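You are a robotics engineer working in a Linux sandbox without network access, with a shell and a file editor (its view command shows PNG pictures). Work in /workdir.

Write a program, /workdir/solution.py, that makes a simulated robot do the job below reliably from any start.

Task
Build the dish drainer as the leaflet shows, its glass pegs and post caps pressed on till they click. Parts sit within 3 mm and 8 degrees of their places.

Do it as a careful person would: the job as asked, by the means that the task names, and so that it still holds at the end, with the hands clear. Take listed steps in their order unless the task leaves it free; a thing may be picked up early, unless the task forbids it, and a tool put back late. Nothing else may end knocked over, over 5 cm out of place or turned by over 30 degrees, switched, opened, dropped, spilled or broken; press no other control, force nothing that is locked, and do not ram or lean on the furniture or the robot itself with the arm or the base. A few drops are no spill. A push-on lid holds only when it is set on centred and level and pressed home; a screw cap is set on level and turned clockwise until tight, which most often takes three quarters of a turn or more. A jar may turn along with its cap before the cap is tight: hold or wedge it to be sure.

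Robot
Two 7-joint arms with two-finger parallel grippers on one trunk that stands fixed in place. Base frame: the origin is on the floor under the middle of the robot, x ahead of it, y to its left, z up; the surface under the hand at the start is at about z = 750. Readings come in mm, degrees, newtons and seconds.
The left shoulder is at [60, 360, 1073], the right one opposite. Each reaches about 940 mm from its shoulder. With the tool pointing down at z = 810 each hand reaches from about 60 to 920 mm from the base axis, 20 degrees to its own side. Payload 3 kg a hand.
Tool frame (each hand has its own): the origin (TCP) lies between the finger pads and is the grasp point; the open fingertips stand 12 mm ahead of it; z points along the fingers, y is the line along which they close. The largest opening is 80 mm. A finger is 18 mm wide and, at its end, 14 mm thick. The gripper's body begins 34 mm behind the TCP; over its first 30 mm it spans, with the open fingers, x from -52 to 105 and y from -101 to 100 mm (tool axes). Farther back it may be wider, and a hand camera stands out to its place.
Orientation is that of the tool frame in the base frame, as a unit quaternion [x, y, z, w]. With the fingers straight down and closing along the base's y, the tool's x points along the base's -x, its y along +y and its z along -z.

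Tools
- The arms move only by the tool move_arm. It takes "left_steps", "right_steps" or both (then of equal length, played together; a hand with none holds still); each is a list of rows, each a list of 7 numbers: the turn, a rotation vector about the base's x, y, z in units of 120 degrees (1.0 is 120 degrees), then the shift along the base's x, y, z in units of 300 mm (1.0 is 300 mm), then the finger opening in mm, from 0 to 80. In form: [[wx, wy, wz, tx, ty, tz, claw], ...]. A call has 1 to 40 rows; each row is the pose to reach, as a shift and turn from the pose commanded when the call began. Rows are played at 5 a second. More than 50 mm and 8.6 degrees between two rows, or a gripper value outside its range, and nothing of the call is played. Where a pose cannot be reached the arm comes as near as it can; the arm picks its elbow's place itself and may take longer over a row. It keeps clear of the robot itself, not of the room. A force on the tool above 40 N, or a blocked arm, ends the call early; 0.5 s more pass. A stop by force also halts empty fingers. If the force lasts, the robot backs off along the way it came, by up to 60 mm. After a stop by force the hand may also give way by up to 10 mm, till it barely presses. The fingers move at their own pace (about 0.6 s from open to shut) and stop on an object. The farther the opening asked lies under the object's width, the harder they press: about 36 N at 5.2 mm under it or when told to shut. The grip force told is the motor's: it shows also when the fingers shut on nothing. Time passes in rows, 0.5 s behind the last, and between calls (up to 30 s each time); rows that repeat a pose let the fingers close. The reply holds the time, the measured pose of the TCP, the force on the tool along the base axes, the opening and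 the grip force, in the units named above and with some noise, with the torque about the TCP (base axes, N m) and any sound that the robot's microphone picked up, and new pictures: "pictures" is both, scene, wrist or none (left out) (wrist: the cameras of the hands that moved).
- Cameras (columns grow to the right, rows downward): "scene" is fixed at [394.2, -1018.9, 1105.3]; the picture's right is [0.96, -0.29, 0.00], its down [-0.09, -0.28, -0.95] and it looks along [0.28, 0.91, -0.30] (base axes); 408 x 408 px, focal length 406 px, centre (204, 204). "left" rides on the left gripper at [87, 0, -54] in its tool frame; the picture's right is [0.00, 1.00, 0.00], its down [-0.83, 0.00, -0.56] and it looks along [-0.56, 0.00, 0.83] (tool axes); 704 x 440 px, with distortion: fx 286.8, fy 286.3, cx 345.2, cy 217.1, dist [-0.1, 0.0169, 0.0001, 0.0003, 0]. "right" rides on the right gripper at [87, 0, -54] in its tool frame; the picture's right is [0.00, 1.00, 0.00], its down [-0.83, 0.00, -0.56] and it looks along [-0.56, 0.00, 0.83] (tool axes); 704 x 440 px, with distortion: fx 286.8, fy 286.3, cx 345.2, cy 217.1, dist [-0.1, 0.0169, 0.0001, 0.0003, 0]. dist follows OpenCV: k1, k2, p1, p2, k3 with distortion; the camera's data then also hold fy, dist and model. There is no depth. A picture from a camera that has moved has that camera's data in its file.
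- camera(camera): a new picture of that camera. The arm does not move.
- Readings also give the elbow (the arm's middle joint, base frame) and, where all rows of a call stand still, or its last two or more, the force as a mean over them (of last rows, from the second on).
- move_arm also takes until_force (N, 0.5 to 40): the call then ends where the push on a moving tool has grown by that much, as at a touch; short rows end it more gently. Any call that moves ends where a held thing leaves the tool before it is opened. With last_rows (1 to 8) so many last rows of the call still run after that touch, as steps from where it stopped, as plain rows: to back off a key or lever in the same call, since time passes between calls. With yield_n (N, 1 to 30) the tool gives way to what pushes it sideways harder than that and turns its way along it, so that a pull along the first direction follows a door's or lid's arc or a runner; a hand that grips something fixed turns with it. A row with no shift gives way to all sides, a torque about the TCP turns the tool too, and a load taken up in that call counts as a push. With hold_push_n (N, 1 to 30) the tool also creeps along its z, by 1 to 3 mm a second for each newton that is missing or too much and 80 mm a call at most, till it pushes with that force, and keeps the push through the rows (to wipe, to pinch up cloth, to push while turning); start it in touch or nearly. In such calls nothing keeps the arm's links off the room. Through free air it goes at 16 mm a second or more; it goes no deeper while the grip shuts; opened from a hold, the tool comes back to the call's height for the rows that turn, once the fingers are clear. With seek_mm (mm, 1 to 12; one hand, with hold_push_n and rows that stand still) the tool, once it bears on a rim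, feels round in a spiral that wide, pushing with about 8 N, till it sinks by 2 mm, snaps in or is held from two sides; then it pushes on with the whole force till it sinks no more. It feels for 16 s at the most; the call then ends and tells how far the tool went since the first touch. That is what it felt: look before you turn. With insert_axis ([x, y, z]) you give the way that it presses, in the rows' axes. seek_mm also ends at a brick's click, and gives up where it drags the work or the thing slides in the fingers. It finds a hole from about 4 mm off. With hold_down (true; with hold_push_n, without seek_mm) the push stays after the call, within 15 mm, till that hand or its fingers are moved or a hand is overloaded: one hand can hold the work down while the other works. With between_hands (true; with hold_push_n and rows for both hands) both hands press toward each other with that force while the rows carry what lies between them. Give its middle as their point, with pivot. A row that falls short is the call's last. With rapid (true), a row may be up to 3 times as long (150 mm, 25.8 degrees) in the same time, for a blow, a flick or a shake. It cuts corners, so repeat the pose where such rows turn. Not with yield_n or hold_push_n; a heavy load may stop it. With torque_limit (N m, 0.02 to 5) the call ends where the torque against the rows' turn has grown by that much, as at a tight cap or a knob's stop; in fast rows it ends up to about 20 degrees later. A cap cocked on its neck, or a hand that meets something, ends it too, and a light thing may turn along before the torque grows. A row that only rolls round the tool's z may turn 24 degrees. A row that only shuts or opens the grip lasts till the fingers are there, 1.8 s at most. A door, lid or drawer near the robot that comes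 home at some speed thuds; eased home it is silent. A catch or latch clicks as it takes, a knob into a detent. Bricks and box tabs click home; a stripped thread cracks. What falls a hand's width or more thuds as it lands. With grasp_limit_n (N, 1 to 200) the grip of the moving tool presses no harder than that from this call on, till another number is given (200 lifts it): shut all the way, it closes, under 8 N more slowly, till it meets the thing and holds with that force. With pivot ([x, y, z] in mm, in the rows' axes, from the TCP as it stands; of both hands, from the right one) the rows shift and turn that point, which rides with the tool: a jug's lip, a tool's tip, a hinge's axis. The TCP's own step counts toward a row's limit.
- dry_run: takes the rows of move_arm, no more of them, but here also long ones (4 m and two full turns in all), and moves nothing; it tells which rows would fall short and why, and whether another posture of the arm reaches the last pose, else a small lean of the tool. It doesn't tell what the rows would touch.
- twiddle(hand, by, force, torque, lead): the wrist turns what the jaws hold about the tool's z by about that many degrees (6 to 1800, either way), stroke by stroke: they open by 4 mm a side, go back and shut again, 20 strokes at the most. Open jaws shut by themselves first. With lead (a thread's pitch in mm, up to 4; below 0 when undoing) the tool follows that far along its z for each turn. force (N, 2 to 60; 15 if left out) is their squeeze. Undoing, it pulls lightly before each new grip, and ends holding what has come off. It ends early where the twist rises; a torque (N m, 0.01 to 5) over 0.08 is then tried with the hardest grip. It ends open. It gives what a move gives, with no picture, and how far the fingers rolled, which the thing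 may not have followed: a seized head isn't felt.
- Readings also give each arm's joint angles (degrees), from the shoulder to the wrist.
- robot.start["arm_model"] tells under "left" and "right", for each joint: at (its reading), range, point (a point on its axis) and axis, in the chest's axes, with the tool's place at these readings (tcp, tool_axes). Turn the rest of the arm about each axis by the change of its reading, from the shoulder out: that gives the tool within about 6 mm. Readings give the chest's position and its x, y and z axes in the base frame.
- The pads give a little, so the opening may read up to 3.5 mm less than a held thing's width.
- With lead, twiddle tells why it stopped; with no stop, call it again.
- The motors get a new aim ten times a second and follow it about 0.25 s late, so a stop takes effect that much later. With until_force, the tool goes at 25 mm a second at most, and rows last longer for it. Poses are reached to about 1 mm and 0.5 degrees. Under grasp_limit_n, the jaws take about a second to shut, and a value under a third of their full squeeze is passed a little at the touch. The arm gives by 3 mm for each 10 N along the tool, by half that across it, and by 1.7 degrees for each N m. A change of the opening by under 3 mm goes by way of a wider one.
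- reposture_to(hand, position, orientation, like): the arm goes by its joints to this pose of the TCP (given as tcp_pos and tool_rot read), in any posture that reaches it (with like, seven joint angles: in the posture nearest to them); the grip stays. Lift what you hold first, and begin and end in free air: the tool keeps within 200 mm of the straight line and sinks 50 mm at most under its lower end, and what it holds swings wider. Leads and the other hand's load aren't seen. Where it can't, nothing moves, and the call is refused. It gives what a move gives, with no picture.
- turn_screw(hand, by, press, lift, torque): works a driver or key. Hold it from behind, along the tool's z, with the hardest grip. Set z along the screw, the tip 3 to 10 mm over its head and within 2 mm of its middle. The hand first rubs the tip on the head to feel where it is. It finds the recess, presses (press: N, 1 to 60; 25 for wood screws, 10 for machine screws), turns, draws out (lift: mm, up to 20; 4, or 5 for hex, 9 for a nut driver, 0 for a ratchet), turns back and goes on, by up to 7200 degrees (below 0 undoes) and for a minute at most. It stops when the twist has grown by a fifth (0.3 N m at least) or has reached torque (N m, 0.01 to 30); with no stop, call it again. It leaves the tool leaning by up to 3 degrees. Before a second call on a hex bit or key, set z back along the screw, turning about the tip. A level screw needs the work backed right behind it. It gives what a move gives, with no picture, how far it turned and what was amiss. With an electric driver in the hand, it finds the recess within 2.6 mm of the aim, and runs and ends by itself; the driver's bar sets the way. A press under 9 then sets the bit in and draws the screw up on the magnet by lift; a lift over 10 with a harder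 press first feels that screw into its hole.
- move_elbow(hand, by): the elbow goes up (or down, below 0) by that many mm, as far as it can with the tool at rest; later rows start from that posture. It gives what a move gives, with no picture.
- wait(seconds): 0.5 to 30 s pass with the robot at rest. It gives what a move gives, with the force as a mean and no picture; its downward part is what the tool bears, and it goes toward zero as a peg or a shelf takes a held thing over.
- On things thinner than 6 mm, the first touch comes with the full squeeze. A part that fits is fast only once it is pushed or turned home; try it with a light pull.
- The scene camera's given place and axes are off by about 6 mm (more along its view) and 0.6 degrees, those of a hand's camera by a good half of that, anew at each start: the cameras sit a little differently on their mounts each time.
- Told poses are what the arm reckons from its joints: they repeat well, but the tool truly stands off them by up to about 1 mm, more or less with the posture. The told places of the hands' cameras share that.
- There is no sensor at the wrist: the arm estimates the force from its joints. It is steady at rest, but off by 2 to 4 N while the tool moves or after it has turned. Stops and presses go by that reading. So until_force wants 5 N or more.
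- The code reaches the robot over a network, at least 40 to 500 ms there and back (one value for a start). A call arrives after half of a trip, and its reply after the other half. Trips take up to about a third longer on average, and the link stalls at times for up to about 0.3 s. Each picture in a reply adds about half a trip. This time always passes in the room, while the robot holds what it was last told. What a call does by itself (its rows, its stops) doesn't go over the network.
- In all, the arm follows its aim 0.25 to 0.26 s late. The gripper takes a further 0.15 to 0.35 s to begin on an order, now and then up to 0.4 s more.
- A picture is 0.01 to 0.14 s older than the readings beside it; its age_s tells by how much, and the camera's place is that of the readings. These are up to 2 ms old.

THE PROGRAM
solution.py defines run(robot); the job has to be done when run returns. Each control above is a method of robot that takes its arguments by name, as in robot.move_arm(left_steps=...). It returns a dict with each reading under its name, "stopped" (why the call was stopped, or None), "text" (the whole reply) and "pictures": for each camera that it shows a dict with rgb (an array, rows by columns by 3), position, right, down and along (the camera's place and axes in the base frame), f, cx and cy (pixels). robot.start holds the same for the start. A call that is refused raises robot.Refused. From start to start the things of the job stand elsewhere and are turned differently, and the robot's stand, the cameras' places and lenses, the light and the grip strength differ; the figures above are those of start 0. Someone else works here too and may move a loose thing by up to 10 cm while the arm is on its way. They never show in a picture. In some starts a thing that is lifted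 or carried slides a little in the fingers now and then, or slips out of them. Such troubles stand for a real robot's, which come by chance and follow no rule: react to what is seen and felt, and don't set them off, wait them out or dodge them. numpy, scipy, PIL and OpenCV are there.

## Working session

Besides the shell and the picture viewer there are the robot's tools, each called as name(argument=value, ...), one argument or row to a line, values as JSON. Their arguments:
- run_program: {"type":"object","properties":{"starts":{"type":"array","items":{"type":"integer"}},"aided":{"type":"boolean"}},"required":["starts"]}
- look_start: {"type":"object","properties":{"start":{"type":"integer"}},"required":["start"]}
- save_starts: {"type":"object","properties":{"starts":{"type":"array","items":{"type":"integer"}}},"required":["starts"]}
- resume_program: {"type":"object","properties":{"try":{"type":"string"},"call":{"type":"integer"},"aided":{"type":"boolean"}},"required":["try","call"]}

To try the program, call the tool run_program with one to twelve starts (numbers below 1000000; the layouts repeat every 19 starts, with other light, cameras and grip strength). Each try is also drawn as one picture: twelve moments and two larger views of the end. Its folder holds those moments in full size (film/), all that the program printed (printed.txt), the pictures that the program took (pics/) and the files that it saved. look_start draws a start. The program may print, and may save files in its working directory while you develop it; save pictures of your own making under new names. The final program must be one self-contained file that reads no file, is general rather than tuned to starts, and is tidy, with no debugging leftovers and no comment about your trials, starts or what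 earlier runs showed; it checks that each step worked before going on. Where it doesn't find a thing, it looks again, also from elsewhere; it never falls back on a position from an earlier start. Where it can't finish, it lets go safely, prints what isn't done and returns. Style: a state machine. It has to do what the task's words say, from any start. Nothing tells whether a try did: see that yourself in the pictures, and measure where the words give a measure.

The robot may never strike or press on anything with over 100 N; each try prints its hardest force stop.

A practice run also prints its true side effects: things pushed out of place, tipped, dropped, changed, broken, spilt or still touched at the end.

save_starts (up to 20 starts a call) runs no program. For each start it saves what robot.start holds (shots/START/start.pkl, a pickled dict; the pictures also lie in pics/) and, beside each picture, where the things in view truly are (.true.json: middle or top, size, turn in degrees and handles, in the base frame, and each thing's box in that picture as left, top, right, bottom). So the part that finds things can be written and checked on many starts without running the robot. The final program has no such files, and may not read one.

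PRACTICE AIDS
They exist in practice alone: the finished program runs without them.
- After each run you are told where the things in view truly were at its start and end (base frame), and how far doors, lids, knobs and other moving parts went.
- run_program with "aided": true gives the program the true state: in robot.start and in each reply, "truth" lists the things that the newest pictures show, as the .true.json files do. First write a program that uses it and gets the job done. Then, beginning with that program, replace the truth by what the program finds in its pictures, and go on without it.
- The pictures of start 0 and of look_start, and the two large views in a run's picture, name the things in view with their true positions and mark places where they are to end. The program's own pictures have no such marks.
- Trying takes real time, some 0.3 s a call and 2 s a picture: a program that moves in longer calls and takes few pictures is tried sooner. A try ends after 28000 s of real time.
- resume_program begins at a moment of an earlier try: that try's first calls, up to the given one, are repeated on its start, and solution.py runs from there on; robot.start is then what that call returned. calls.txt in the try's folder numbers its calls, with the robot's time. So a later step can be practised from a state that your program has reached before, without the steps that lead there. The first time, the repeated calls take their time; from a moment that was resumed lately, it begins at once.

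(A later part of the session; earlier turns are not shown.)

View /workdir/view/a.png

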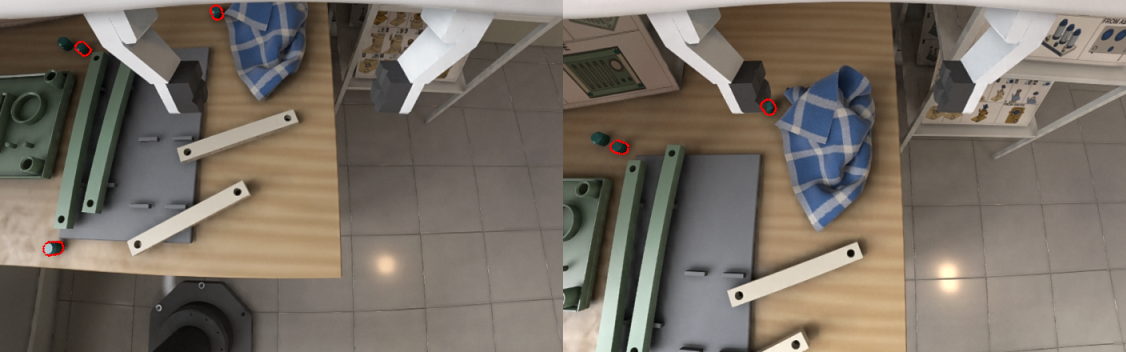

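```bash
cd /workdir && wc -l src/*.py && cat mk.sh && ls . dev
```

```text
   91 src/a_geometry.py
  169 src/b_shapes.py
  232 src/c_models.py
  339 src/d_vision.py
  278 src/e_scene.py
  180 src/f_arm.py
  276 src/g_plan.py
  333 src/h_job.py
 1898 total
#!/bin/bash
cd /workdir; if [ "$1" = final ]; then cat src/*.py > solution.py; else cat src/*.py dev/hook.py > solution.py; fi; python -m py_compile solution.py
.:
__pycache__
build.py
dev
mk.sh
pics
runs
shots
solution.py
src
start0
view

dev:
P.pkl
P2.pkl
P3.pkl
cache
cams.pkl
det.out
det.py
exp1.py
exp2.py
hook.py
id_3.py
id_4.py
id_5.py
id_base.py
id_base2.py
ident.py
lib0.py
mont.py
off.py
ortho.py
plan.py
show.py
survey.py
t.py
tab.py
```

```bash
cd /workdir && cat src/h_job.py
```

```text
# ---------------------------------------------------------------- the job

# Places (x, y, yaw) of the cameras for a look over the table, and for a second one from elsewhere.
SCANS = [
    {"right": [(470, -380, 0), (660, -380, 0), (660, -120, 0), (470, -120, 0)],
     "left": [(470, 120, 0), (660, 120, 0), (660, 330, 0), (470, 330, 0)]},
    {"right": [(380, -470, -25), (570, -500, -25), (700, -250, 10), (400, -100, 25)],
     "left": [(380, 100, -25), (600, 30, -15), (700, 240, 10), (400, 320, 25)]},
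]
FIRM = (0.8, 0.2, 0.8, 0.3, 0.5, 0.2)       # how well a part's place in the fingers is known, in the tool's axes
SLID = (5, 0.3, 5, 1, 8, 0.3)               # the same after it has slid
PATIENCE = 8                                # setbacks before giving up


class State(Enum):
    SURVEY = auto()
    CHOOSE = auto()
    SEARCH = auto()
    INSPECT = auto()
    GRASP = auto()
    CARRY = auto()
    ALIGN = auto()
    INSERT = auto()
    PRESS = auto()
    BACK_OUT = auto()
    SET_DOWN = auto()
    RELEASE = auto()
    VERIFY = auto()
    RECOVER = auto()
    FINISH = auto()
    DONE = auto()


class Job:
    """The state machine: each state is a method that does its step, checks it and names the next state."""

    def __init__(self, robot):
        self.robot = robot
        self.arms = [Arm(robot, "left"), Arm(robot, "right")]
        self.scene = Scene()
        self.planner = Planner(self.scene, self.arms)
        self.plan = None
        self.step = None
        self.misses = self.setbacks = 0

    def run(self):
        state = State.SURVEY
        while state is not State.DONE:
            try:
                state = getattr(self, state.name.lower())()
            except Dropped:
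                state = self.setback(f"the {self.kind.name} slipped out of the fingers", State.RECOVER)
            except (Blocked, self.robot.Refused) as trouble:
                state = State.DONE if state is State.FINISH else self.setback(trouble, State.RECOVER)

    def setback(self, what, state):
        print(f"Setback: {what}")
        self.setbacks += 1
        return state if self.setbacks < PATIENCE else State.FINISH

    # ------------------------------------------------------------ moving and looking

    @property
    def arm(self):
        return self.plan.arm

    @property
    def kind(self):
        return self.plan.part.kind

    @property
    def held(self):
        """The pose of the part in the fingers."""
        return self.arm.at @ inverse(self.plan.grip)

    def over_goal(self, height):
        """The tool's pose that holds the part so far above its goal."""
        return shifted(self.plan.goal @ self.plan.grip, height * UP)

    def other(self, arm):
        return self.arms[arm is self.arms[0]]

    def surroundings(self, arm):
        other = self.other(arm)
        return self.scene.relief(more=other.bodies + ([(self.kind.hull, self.held)] if other.held_width else []))

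    def route(self, arm, goal):
        load = apply(inverse(self.plan.grip), self.kind.hull.skin(10)) if arm.held_width else np.zeros((0, 3))
        return route(arm, self.surroundings(arm), goal, load)

    def can_travel(self, arm, goal):
        try:
            return arm.reaches(self.route(arm, goal))
        except Blocked:
            return False

    def travel(self, arm, goal):
        arm.move(*self.route(arm, goal), step=30 if arm.held_width else 45)
        arm.raise_elbow()

    def park(self, arm):
        if not arm.resting:
            self.travel(arm, arm.ready)
            arm.move(arm.rest)

    def look(self, arm):
        return arm.look(self.other(arm).bodies)

    def scan(self, places):
        """Pictures of the whole table, from high above all that stands on it."""
        views = []
        for arm in self.arms:
            arm.opening = 80.0
            for x, y, yaw in places[arm.side]:
                arm.move(camera_pose((x, y, 1070), yaw, 22))
                views.append(self.look(arm))
            arm.move(arm.rest)
        return views

    def close_views(self, arm, tool):
        """Pictures of the spot that lies between the fingers at a pose of the tool, one after the other."""
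        for at in close_poses(arm, self.surroundings(arm), tool):
            self.travel(arm, at)
            yield self.look(arm)

    def side_views(self):
        """A picture of the held part by the other hand, if that can get a look at it."""
        watcher, points = self.other(self.arm), apply(self.held, self.kind.hull.skin(8))
        watcher.opening = 80.0
        screens = self.scene.bodies() + self.arm.bodies
        for at in side_poses(watcher, self.arm, self.surroundings(watcher), points, screens)[:6]:
            if self.can_travel(watcher, at):
                self.travel(watcher, at)
                view = self.look(watcher)
                self.park(watcher)
                return [view]
        return []

    def gauge(self, views):
        """Measure the drainer and the part's place in the fingers; true if the part sits where it was thought to."""
        shape, grip = self.kind.shape, self.plan.grip
        if not self.scene.track_base(views, [(shape, self.held)]):
            raise Blocked("the drainer is not where it was")
        screens = self.scene.bodies()
        firm, firm_quality = fit(shape, self.held, FIRM, views, screens, grip)
        slid = search(shape, self.kind.colour, self.held, SLID, views, screens, grip)
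        slid, slid_quality = fit(shape, slid, SLID, views, screens, grip)
        in_place = firm_quality > slid_quality - 0.08
        self.note = [*self.note, firm_quality, offset(self.arm.at, firm @ grip)[[0, 2, 4]], slid_quality, offset(self.arm.at, slid @ grip)[[0, 2, 4]]]
        if in_place or len(views) > 1:
            self.plan.grip = inverse(firm if in_place else slid) @ self.arm.at
        return in_place and firm_quality > 0.5

    # ------------------------------------------------------------ the states

    def survey(self):
        for arm in self.arms:
            arm.move(shifted(arm.at, (0, arm.sign * 300 - arm.at[1, 3], 0)), arm.rest)
        views = []
        for places in SCANS:
            views += self.scan(places)
            for arm in self.arms:
                calibrate_on_fingers(arm.camera, [view for view in views if view.camera is arm.camera])
            if self.scene.find_base(views):
                self.scene.base = calibrate_on_base(self.scene.base, views)
                self.scene.chart_room(views)
                for kind in (HOOP, POST, PEG, LONG_RAIL, SHORT_RAIL, CUP, CAP):
                    self.scene.find(kind, views)
                return State.CHOOSE
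        print("The drainer's base was not found.")
        return State.FINISH

    def choose(self):
        due = next((kind for kind in KINDS if self.scene.open_seats(kind)), None)
        if due is None:
            return State.FINISH
        self.misses, self.plan = 0, due is not self.step and self.planner.clearing(due)
        if not self.plan:
            self.step = due
            if not self.scene.stock(due):
                return State.SEARCH
            self.plan = self.planner.next_transfer(due, self.scene.open_seats(due))
        if not self.plan:
            self.scene.loose = [part for part in self.scene.loose if part.kind is not due]
            return self.setback(f"no way to get at a {due.name}", State.SEARCH)
        return State.INSPECT

    def search(self):
        for arm in self.arms:
            self.park(arm)
        views = []
        for places in SCANS:
            views += self.scan(places)
            if not self.scene.track_base(best_views(views, self.scene.base[:3, 3])):
                self.scene.find_base(views)
            self.scene.find(self.step, views)
            if self.scene.stock(self.step):
                return State.CHOOSE
        print(f"No {self.step.name} was found.")
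        return State.FINISH

    def inspect(self):
        """Look at the chosen part from close by, and plan its grasp anew from there."""
        part = self.plan.part
        self.park(self.other(self.arm))
        views = list(self.close_views(self.arm, self.plan.grasp))
        seen = reviewed(part, views, self.scene.bodies(part))
        self.note = seen.merit, offset(part.at, seen.at)
        if seen.merit < 0.45:
            self.scene.loose.remove(part)
            self.scene.ruled_out.append(part)
            self.scene.find(part.kind, views)
            return self.setback(f"a {part.kind.name} is not where it was seen", State.CHOOSE)
        part.at = seen.at
        relief = self.scene.relief(part)
        plan = best_transfer(grasps(self.arm, relief, part), relief, alike(part.kind, self.plan.goal))
        if not plan:
            return self.setback(f"a {part.kind.name} lies otherwise than it seemed", State.CHOOSE)
        self.plan = replace(plan, seat=self.plan.seat)
        return State.GRASP

    def grasp(self):
        arm, plan = self.arm, self.plan
        arm.open(plan.opening)
        top = apply(plan.part.at, self.kind.hull.skin(20))[:, 2].max()
        above = shifted(plan.grasp, max(top + 20 - plan.grasp[2, 3], 20) * UP)
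        self.travel(arm, above)
        arm.settle(above, within=1.0)
        if arm.touch(plan.grasp, 8) and distance(arm.at, plan.grasp) > 3.5:
            return self.miss_grasp("the fingers met something on the way down", above)
        arm.shut()
        if abs(arm.width - plan.width) > 3:
            return self.miss_grasp(f"the fingers shut to {arm.width} mm", above)
        plan.grip = nudged(plan.grip, offset(plan.grasp, arm.at) * (1, 0, 1, 0, 1, 0))
        arm.held_width = arm.width
        self.scene.loose.remove(plan.part)
        arm.move(shifted(arm.at, 25 * UP), step=6)
        return State.CARRY

    def miss_grasp(self, what, above):
        self.plan.part.failed += (self.plan.grasp,)
        self.arm.open(self.plan.opening)
        self.arm.move(above, step=10)
        return self.setback(f"{self.kind.name}: {what}", State.INSPECT)

    def carry(self):
        self.travel(self.arm, self.over_goal(self.kind.depth + 14))
        return State.SET_DOWN if self.plan.seat is None else State.ALIGN

    def align(self):
        """Measure the part against its seat; from the side as well, where one camera cannot tell."""
        views = [self.look(self.arm)]
        if self.kind in RAILS or self.misses or not self.gauge(views):
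            views += self.side_views() or views
            self.gauge(views)
        seat = self.scene.seat_pose(self.kind, self.plan.seat, views, [(self.kind.shape, self.held)])
        self.plan.goal = nearest_alike(self.kind, seat, self.held)
        return State.INSERT

    def insert(self):
        arm, depth = self.arm, self.kind.depth
        ends = np.outer((-0.45, 0.45), (self.kind.size[0], 0, 0))
        arm.heard = ""
        arm.move(self.over_goal(depth + 10), self.over_goal(depth + 4), step=10)
        arm.settle(self.over_goal(depth + 3), apply(inverse(self.plan.grip), ends))
        touched = arm.touch(self.over_goal(-6), 8)
        gap = (self.held - self.plan.goal)[2, 3]
        self.note = touched, offset(self.plan.goal, self.held), arm.heard
        if touched and self.kind.clicks and gap < depth - 1.5:
            return State.PRESS
        if touched and abs(gap) < 3:
            return State.RELEASE
        return self.setback(f"the {self.kind.name} stopped {gap:.0f} mm above its seat", State.BACK_OUT)

    def press(self):
        self.note = []
        for force in (15, 24, 30, 30):
            if "click" in self.arm.heard:
                return State.RELEASE
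            self.arm.push(force, 5)
            self.note.append((force, offset(self.plan.goal, self.held)[:3], self.arm.heard))
        return self.setback(f"the {self.kind.name} did not click", State.BACK_OUT)

    def back_out(self):
        self.misses += 1
        self.arm.move(shifted(self.arm.at, (self.over_goal(self.kind.depth + 14) - self.arm.at)[2, 3] * UP), step=6)
        return State.ALIGN

    def set_down(self):
        self.arm.move(self.over_goal(12), step=10)
        self.arm.touch(self.over_goal(-4), 6)
        return State.RELEASE

    def release(self):
        self.plan.part.at = self.held
        self.arm.open(self.plan.width + 8)
        top = apply(self.held, self.kind.hull.skin(20))[:, 2].max()
        self.arm.move(shifted(self.arm.at, max(top + 25 - self.arm.at[2, 3], 25) * UP), step=10)
        return State.VERIFY

    def verify(self):
        part, seat = self.plan.part, self.plan.seat
        self.scene.loose.append(part)
        if seat is None:
            part.at, part.moves, part.failed = self.plan.goal, part.moves + 1, ()
            return State.CHOOSE
        views = []
        for view in self.close_views(self.arm, self.over_goal(0)):
            views.append(view)
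            self.scene.track_base(views)
            at = nearest_alike(part.kind, self.scene.base @ seat, part.at)
            seen = Part(part.kind, at).fitted(views, (1.5, 1.5, 1.5, 2, 2, 1), self.scene.bodies(part))
            self.note = seen.merit, offset(at, seen.at)
            if seen.merit > 0.45 and norm(seen.centre - Part(part.kind, at).centre) < 2 and seen.tilt < 4:
                self.scene.loose.remove(part)
                self.scene.fitted.append((part.kind, seat))
                return State.CHOOSE
        return self.setback(f"the {part.kind.name} does not sit in its place", State.FINISH)

    def recover(self):
        return State.FINISH

    def finish(self):
        for arm in self.arms:
            self.park(arm)
        for kind in KINDS:
            if self.scene.open_seats(kind):
                print(f"Not done: {len(self.scene.open_seats(kind))} x {kind.name}")
        return State.DONE


def run(robot):
    Job(robot).run()
```

```bash
cd /workdir && cat src/a_geometry.py src/b_shapes.py src/c_models.py
```

```text
import copy
import itertools
from dataclasses import dataclass, replace
from enum import Enum, auto
from functools import cached_property

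import cv2
import numpy as np
from scipy import ndimage
from scipy.optimize import linear_sum_assignment
from scipy.spatial.transform import Rotation

# ---------------------------------------------------------------- poses (4 x 4, mm, degrees)

UP = np.array([0.0, 0.0, 1.0])


def dot(u, v):
    return np.einsum("...i,...i", u, v)


def norm(v):
    return np.sqrt(dot(v, v))


def unit(v):
    return v / (norm(v)[..., None] + 1e-12)


def turn(vector):
    return Rotation.from_rotvec(vector, degrees=True).as_matrix()


def turn_of(matrix):
    return Rotation.from_matrix(matrix).as_rotvec(degrees=True)


def pose(position=(0, 0, 0), rotation=np.eye(3)):
    result = np.eye(4)
    result[:3, :3], result[:3, 3] = rotation, position
    return result


def flat(x, y, z, yaw=0.0):
    return pose((x, y, z), turn((0, 0, yaw)))


def inverse(a):
    return pose(-a[:3, :3].T @ a[:3, 3], a[:3, :3].T)


def apply(a, points):
    return np.asarray(points, float) @ a[:3, :3].T + a[:3, 3]


def apply_each(poses, points):
    return points @ np.swapaxes(poses[..., :3, :3], -1, -2) + poses[..., None, :3, 3]


def shifted(a, by):
    return pose(a[:3, 3] + by, a[:3, :3])


def nudged(a, six):
    """The pose shifted and turned, in its own axes."""
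    return a @ pose(six[:3], turn(six[3:]))


def offset(a, b):
    """The six numbers that nudge a to b."""
    step = inverse(a) @ b
    return np.r_[step[:3, 3], turn_of(step[:3, :3])]


def distance(a, b):
    return norm(a[:3, 3] - b[:3, 3])


def heading(a):
    return np.degrees(np.arctan2(a[1, 0], a[0, 0]))


def angle(u, v):
    return np.degrees(np.arccos(np.clip(unit(u) @ unit(v), -1, 1)))


def swing(u, v):
    """The shortest rotation that takes direction u to direction v."""
    return turn(unit(np.cross(u, v) + [1e-9, 0, 0]) * angle(u, v))


# ---------------------------------------------------------------- shapes

# How the face beside an edge differs from what is seen beyond it, as weights on log red, green, blue.
ANY = (0.0, 0.0, 0.0)
BRIGHTER = (0.58, 0.58, 0.58)
DARKER = (-0.58, -0.58, -0.58)
GREENER = (-1.6, 1.6, 0.0)
PALER = (0.0, 0.3, 1.2)
BLUER = (-1.6, 0.0, 1.6)


@dataclass
class Solid:
    """A box, or an upright cylinder."""
    centre: np.ndarray
    half: np.ndarray
    is_round: bool = False

    def crossing(self, points, ways, grow):
        """How far along their ways the points enter and leave the solid, grown by so many mm."""
        start, half, ways = points - self.centre, self.half + grow, ways + 1e-9
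        first, second = (-half - start) / ways, (half - start) / ways
        enter, leave = np.minimum(first, second).max(-1), np.maximum(first, second).min(-1)
        if self.is_round:
            start, ways = start[..., :2], ways[..., :2]
            square = dot(ways, ways)
            middle = -dot(start, ways) / square
            chord = np.sqrt(np.maximum(middle ** 2 - (dot(start, start) - half[0] ** 2) / square, 0))
            enter, leave = np.maximum(enter, middle - chord), np.minimum(leave, middle + chord)
        return enter, leave

    def skin(self, spacing):
        """Points spread over the surface."""
        axes = [np.linspace(-1, 1, int(2 * half / spacing) + 2 + self.is_round) for half in self.half]
        grid = np.stack(np.meshgrid(*axes), -1).reshape(-1, 3)
        grid = grid[np.abs(grid).max(1) == 1]
        if self.is_round:
            grid[:, :2] = unit(grid[:, :2]) * np.abs(grid[:, :2]).max(1, keepdims=True)
        return self.centre + grid * self.half


class Shape:
    """A rigid body as edges that a camera sees and as solids that hide things or stand in the way.

    An edge sample holds a point, a tangent with its face on the left, that face's normal, the normal of the face
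    that must be turned away for the edge to count (zero: it always counts), a colour cue and, on a rod, a radius.
    """

    def __init__(self, spacing=4.0):
        self.spacing = spacing
        self.edges = np.zeros((0, 16))
        self.solids = []

    def _add(self, points, tangents, face, beyond, cue, radii=0.0):
        rows = np.zeros((len(points), 16))
        for k, column in enumerate((points, unit(tangents), face, beyond, cue)):
            rows[:, 3 * k:3 * k + 3] = column
        rows[:, 15] = radii
        self.edges = np.vstack([self.edges, rows])

    def _steps(self, length, least=1):
        count = max(least, int(round(length / self.spacing)))
        return (np.arange(count) + 0.5) / count

    def line(self, a, b, cue, face=0.0, beyond=0.0, radii=(0.0, 0.0)):
        along = np.subtract(b, a)
        steps = self._steps(norm(along))
        self._add(a + steps[:, None] * along, along, face, beyond, cue, np.interp(steps, (0, 1), radii))

    def rod(self, a, b, cue, radius_a, radius_b):
        self.line(a, b, cue, radii=(radius_a, radius_b))
        self.line(b, a, cue, radii=(radius_b, radius_a))

    def ring(self, centre, radius, cue, way=1, face=(0, 1), beyond=(0, 0)):
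        """A level circle, its face inside (way 1) or outside (way -1); normals as (outward, upward)."""
        angles = 2 * np.pi * self._steps(2 * np.pi * radius, 16)
        out = np.c_[np.cos(angles), np.sin(angles), 0 * angles]
        self._add(centre + radius * out, way * np.cross(UP, out), face[0] * out + face[1] * UP,
                  beyond[0] * out + beyond[1] * UP, cue)

    def rectangle(self, centre, half_x, half_y, cue, way=1):
        corners = centre + np.array([[1, 1, 0], [-1, 1, 0], [-1, -1, 0], [1, -1, 0]])[::way] * [half_x, half_y, 0]
        for k in range(4):
            self.line(corners[k - 1], corners[k], cue, UP)

    def block_outline(self, centre, half, cue):
        faces = np.vstack([np.eye(3), -np.eye(3)])
        for face, beyond in itertools.product(faces, faces):
            if face @ beyond == 0:
                middle, along = centre + (face + beyond) * half, np.cross(face, beyond) * half
                self.line(middle - along, middle + along, cue, face, beyond)

    def lathe_outline(self, profile, cue):
        """The outline of a convex body of revolution, from (radius, height) pairs going up."""
        profile = np.array(profile, float)
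        normals = [(0, -1), *unit(np.diff(profile, axis=0)[:, ::-1] * [1, -1]), (0, 1)]
        for (radius, z), below, above in zip(profile, normals, normals[1:]):
            self.ring((0, 0, z), radius, cue, 1, above, below)
            self.ring((0, 0, z), radius, cue, -1, below, above)
        for (radius_a, a), (radius_b, b) in zip(profile, profile[1:]):
            if b - a > 4 * abs(radius_a - radius_b):
                self.rod((0, 0, a), (0, 0, b), cue, radius_a, radius_b)

    def box(self, x, y, low, high, half_x, half_y):
        self.solids.append(Solid(np.array([x, y, (low + high) / 2]), np.array([half_x, half_y, (high - low) / 2])))

    def cylinder(self, x, y, low, high, radius):
        self.box(x, y, low, high, radius, radius)
        self.solids[-1].is_round = True

    def join(self, other, at):
        """Take in another shape, turned by whole quarters about z."""
        edges = other.edges.copy()
        edges[:, :12] = (edges[:, :12].reshape(-1, 3) @ at[:3, :3].T).reshape(-1, 12)
        edges[:, :3] += at[:3, 3]
        self.edges = np.vstack([self.edges, edges])
        self.solids += [Solid(apply(at, s.centre), np.abs(at[:3, :3]) @ s.half, s.is_round) for s in other.solids]

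    def outline(self, eye):
        """Edge points, tangents and which of them face an eye, all in the shape's own frame."""
        points, tangents, face, beyond, _, radii = np.hsplit(self.edges, range(3, 16, 3))
        toward = eye - points
        facing = (dot(toward, face) >= 0) & (dot(toward, beyond) <= 0)
        if not radii.any():
            return np.broadcast_to(points, toward.shape), tangents, facing
        toward = toward - tangents * dot(toward, tangents)[..., None]
        span = norm(toward)[..., None] + 1e-9
        share, toward = np.minimum(radii / span, 1), toward / span
        points = points + radii * (share * toward + np.sqrt(1 - share ** 2) * np.cross(tangents, toward))
        return points, tangents, facing & (share[..., 0] < 0.7)

    def hides(self, points, eye, grow):
        """Which of the points lie behind a solid, grown by so many mm."""
        hidden = np.zeros(len(points), bool)
        for solid in self.solids:
            enter, leave = solid.crossing(points, eye - points, grow)
            hidden |= np.minimum(leave, 1) > np.maximum(enter, 0)
        return hidden

    def holds(self, points, grow):
        """Which of the points lie in a solid, grown by so many mm."""
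        crossings = [solid.crossing(points, UP, grow) for solid in self.solids]
        return np.any([(enter < 0) & (leave > 0) for enter, leave in crossings], 0)

    def skin(self, spacing):
        return np.concatenate([solid.skin(spacing) for solid in self.solids])

    @cached_property
    def sketch(self):
        """The same shape with fewer edge samples."""
        shape = Shape()
        shape.edges = self.edges[::len(self.edges) // 110 + 1]
        return shape

    @cached_property
    def plain(self):
        """The same shape without colour cues, for any background."""
        shape = Shape()
        shape.join(self, np.eye(4))
        shape.edges[:, 12:15] = ANY
        return shape

    @cached_property
    def bounds(self):
        """Centre and radius of a ball round the solids."""
        points = self.skin(1000)
        return (points.min(0) + points.max(0)) / 2, norm(np.ptp(points, axis=0)) / 2


# ---------------------------------------------------------------- the kit and the gripper

TABLE = 750.0
PLATE = 8.0                     # thickness of the trays
FLOOR = 10.0                    # thickness of the base's floor
SHOULDER = FLOOR + 85.0         # height at which the posts carry the rails
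SOCKETS = [(132, 76), (132, -76), (-132, -76), (-132, 76)]
SLOTS = [-94, -61, -28, 5, 38]
STUDS = [(71.9, -40.7), (105.9, -40.7)]
CUP_SEAT = (88.0, 25.9)


def base_shape():
    shape = Shape(7)
    shape.block_outline((0, 0, 10.4), (149.8, 94.8, 7.4), GREENER)
    shape.box(0, 0, 0, FLOOR, 149, 94)
    for side in (-1, 1):
        shape.box(side * 148.3, 0, 0, 17.8, 1.5, 94.8)
        shape.box(0, side * 93.3, 0, 17.8, 149.8, 1.5)
    for x, y in SOCKETS:
        shape.ring((x, y, 31.2), 12.5, BRIGHTER)
        shape.ring((x, y, 29.8), 8.1, BRIGHTER, -1)
        shape.cylinder(x, y, 0, 29.8, 12.5)
    for x in SLOTS:
        shape.rectangle((x, 0, 23.65), 7.5, 54.9, BRIGHTER)
        shape.rectangle((x, 0, 21.55), 3.2, 50.5, BRIGHTER, -1)
        shape.box(x, 0, 0, 21.55, 7.5, 54.9)
    for x, y in STUDS:
        shape.ring((x, y, 21.2), 3.2, BRIGHTER)
    shape.ring((*CUP_SEAT, 21.15), 28.55, BRIGHTER)
    shape.ring((*CUP_SEAT, 19.2), 24.6, BRIGHTER, -1)
    return shape


def hoop_shape():
    shape = Shape(5)
    shape.block_outline((0, 0, 9.5), (49.8, 3, 9.5), PALER)
    arch = [(43.5, 0, 22), (39.9, 0, 46), (37, 0, 58), (30, 0, 66.3), (23, 0, 69), (12, 0, 69.8)]
    arch += [(-x, y, z) for x, y, z in arch[::-1]]
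    for a, b in zip(arch, arch[1:]):
        shape.rod(a, b, PALER, 3.1, 3.1)
    shape.box(0, 0, 0, 19, 49.8, 3)
    shape.box(0, 0, 19, 68, 9.5, 2.8)
    shape.box(0, 0, 68, 71.5, 24, 2)
    for side in (-1, 1):
        shape.box(side * 40.2, 0, 36, 52, 0.8, 1.5)
        shape.box(side * 33.5, 0, 61, 63, 1, 1.5)
    return shape


def post_shape():
    shape = Shape(4)
    shape.rod((0, 0, 3), (0, 0, 81), ANY, 7.8, 7.8)
    shape.rod((0, 0, 88), (0, 0, 114), ANY, 4.4, 4.4)
    shape.ring((0, 0, 1), 7.7, ANY, -1, (1, 0), (0, -1))
    shape.ring((0, 0, 84.3), 8, BRIGHTER)
    shape.ring((0, 0, 116.3), 4.5, BRIGHTER)
    shape.cylinder(0, 0, 1, 84.3, 7.8)
    shape.cylinder(0, 0, 84.3, 116.3, 4.4)
    return shape


def peg_shape():
    shape = Shape(3)
    shape.lathe_outline([(7.4, 1), (6.36, 71.9), (3.95, 79.3)], GREENER)
    shape.cylinder(0, 0, 1, 72, 6.4)
    shape.cylinder(0, 0, 72, 79.3, 4)
    return shape


def cap_shape():
    shape = Shape(2)
    shape.lathe_outline([(9.2, 0.2), (9.8, 13), (8, 15.3)], GREENER)
    shape.ring((0, 0, 0), 5, DARKER, -1, (0, -1))
    shape.cylinder(0, 0, 0.2, 14, 9.3)
    return shape


def cup_shape():
    shape = Shape(5)
    shape.lathe_outline([(24, 1.5), (27.7, 88)], ANY)
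    shape.ring((0, 0, 88), 24.1, BRIGHTER, -1)
    for low, high, radius in ((1.5, 30, 24), (30, 60, 25.2), (60, 80, 26.5), (80, 88, 27.4)):
        shape.cylinder(0, 0, low, high, radius)
    return shape


def rail_shape(hole, cue):
    shape = Shape(7)
    shape.block_outline((0, 0, 5.8), (hole + 13, 11.1, 5.8), cue)
    for side in (-1, 1):
        shape.ring((side * hole, 0, 11.4), 4.9, DARKER)
        shape.line((side * hole, side * 10.8, 11.5), (-side * hole, side * 10.8, 11.5), ANY, (0, side, -0.25))
    shape.box(0, 0, 0, 11.4, hole + 13, 11)
    return shape


def tray_shape(half_x, half_y, holders=()):
    shape = Shape(10)
    shape.block_outline((0, 0, PLATE / 2), (half_x, half_y, PLATE / 2), BLUER)
    shape.box(0, 0, 0, PLATE, half_x, half_y)
    for x, y, height, holder_x, holder_y in holders:
        shape.box(x, y, 0, PLATE + height, holder_x, holder_y)
    return shape


def leaflet_shape():
    """The sheet, from the middle of its foot up along x."""
    shape = Shape(10)
    shape.rectangle((148, 0, 0), 148, 210, PALER)
    shape.box(148, 0, -2, 0, 148, 210)
    return shape


def fingertip_marks(opening):
    """The edges of the black pads and their white backs, in the tool frame."""
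    shape = Shape(1.5)
    for a, b, cue in (((9.08, 8.97, 7), (9.08, 8.97, -6), BRIGHTER), ((9.08, 14.03, -6), (9.08, 14.03, 7), BRIGHTER),
                      ((7, 7.05, -6.48), (-6, 7.05, -6.48), BRIGHTER), ((9.08, 13, 9.63), (9.08, 9.5, 9.63), BRIGHTER),
                      ((9.08, 7, 9.32), (9.08, 2, 9.32), DARKER), ((-6.52, 2, -6.48), (-6.52, 7, -6.48), DARKER)):
        ends = np.add([a, b], (0, opening / 2, 0))
        shape.line(*ends, cue)
        shape.line(*(ends[::-1] * [1, -1, 1]), cue)
    return shape


def finger_shape(opening):
    shape = Shape()
    for side in (-1, 1):
        shape.box(0, side * (opening / 2 + 7), 9.6, 12, 6.5, 7)
        shape.box(0, side * (opening / 2 + 7), -9, 9.6, 9, 7)
        shape.box(0, side * (opening / 2 + 13), -20, -8, 10, 8)
        shape.box(0, side * (opening / 2 + 16), -38, -20, 11, 12)
    return shape


def hand_shape():
    """The palm, the camera with its bracket, and the wrist."""
    shape = Shape()
    shape.box(0, 0, -70, -36, 21, 101)
    shape.box(0, 0, -125, -70, 30, 108)
    shape.box(-36, 0, -95, -50, 16, 40)
    shape.box(89, 0, -76, -38, 17, 18)
    shape.box(50, 0, -110, -64, 25, 8)
    shape.box(0, 0, -155, -108, 36, 90)
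    shape.cylinder(0, 0, -260, -108, 48)
    return shape


UPRIGHT, LYING, INVERTED = (pose(rotation=turn((roll, 0, 0))) for roll in (0, 90, 180))


@dataclass(eq=False)
class Kind:
    """A sort of part. Its frame has the origin under its middle and z up."""
    name: str
    shape: Shape
    colour: str
    size: tuple         # along x, y and z
    postures: tuple     # how it can come to rest
    depth: float        # how far it travels in or on its mate
    clicks: bool = False

    @property
    def is_round(self):
        return self.size[0] == self.size[1]

    @property
    def middle(self):
        return pose((0, 0, self.size[2] / 2))

    @cached_property
    def hull(self):
        """The room that it takes up."""
        shape = Shape()
        if self.is_round:
            shape.cylinder(0, 0, 0, self.size[2], self.size[0] / 2)
        else:
            shape.box(0, 0, 0, self.size[2], self.size[0] / 2, self.size[1] / 2)
        return shape

    def resting(self, posture, x, y, level, yaw):
        """Its pose when it rests with its middle over a spot."""
        return flat(x, y, level + self.extent(posture)[2] / 2, yaw) @ posture @ inverse(self.middle)

    def slack(self, propped):
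        """How far a rough pose may be off, with x along its length."""
        if self.size[0] > 150:
            return 4, 4, 5, 12 * propped, 3, 2
        return 5, 5, 5, 10 * propped, 15 * propped, 15

    def extent(self, posture):
        return np.abs(posture[:3, :3]) @ self.size


HOOP = Kind("plate hoop", hoop_shape(), "cream", (100, 6, 73), (UPRIGHT, LYING), 14)
PEG = Kind("glass peg", peg_shape(), "teal", (15, 15, 80), (UPRIGHT, LYING), 13, clicks=True)
CUP = Kind("cutlery cup", cup_shape(), "cream", (54, 54, 88), (UPRIGHT, LYING, INVERTED), 12)
POST = Kind("corner post", post_shape(), "steel", (16, 16, 119), (UPRIGHT, LYING), 22)
LONG_RAIL = Kind("long rail", rail_shape(132, GREENER), "green", (290, 22, 12), (UPRIGHT, LYING), 34)
SHORT_RAIL = Kind("short rail", rail_shape(76, PALER), "cream", (178, 22, 12), (UPRIGHT, LYING), 22)
CAP = Kind("post cap", cap_shape(), "teal", (20, 20, 16), (UPRIGHT, LYING, INVERTED), 10, clicks=True)

HAND = hand_shape()
BASE = base_shape()
LEAFLET = leaflet_shape()
LEAFLET_LEAN = pose(rotation=turn((0, -60, 0)))

# The steps of the leaflet in their order, with the places in the base's frame.
STEPS = [
    (HOOP, [flat(x, 0, FLOOR, 90) for x in SLOTS]),
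    (PEG, [flat(x, y, FLOOR) for x, y in STUDS]),
    (CUP, [flat(*CUP_SEAT, FLOOR)]),
    (POST, [flat(x, y, FLOOR) for x, y in SOCKETS]),
    (LONG_RAIL, [flat(0, y, SHOULDER) for y in (-76, 76)]),
    (SHORT_RAIL, [flat(x, 0, SHOULDER + 12, 90) for x in (-132, 132)]),
    (CAP, [flat(x, y, SHOULDER + 24) for x, y in SOCKETS]),
]
KINDS = [kind for kind, _ in STEPS]
RAILS = (LONG_RAIL, SHORT_RAIL)
FRAME = (POST, *RAILS)

# How the upright parts come packed, in the tray's frame.
PACKED = {HOOP: [flat(45 * k - 127.8, -40.4, PLATE, 90) for k in range(5)],
          POST: [flat(52 * k - 129.8, 65.8, PLATE) for k in range(4)],
          PEG: [flat(52 * k + 78.2, 65.8, PLATE) for k in range(2)]}
TRAY = tray_shape(159, 104, [(*at[:2, 3], 12, 7, 54) for at in PACKED[HOOP]]
                  + [(*at[:2, 3], 12, 10, 10) for at in PACKED[POST]])
RAIL_TRAY = tray_shape(154, 104, [(x, y, 8, 4, 15) for x in (-75, 85) for y in (30, 82)]
                       + [(x, y, 8, 4, 15) for x in (-105, -5) for y in (-80, -28)])
```

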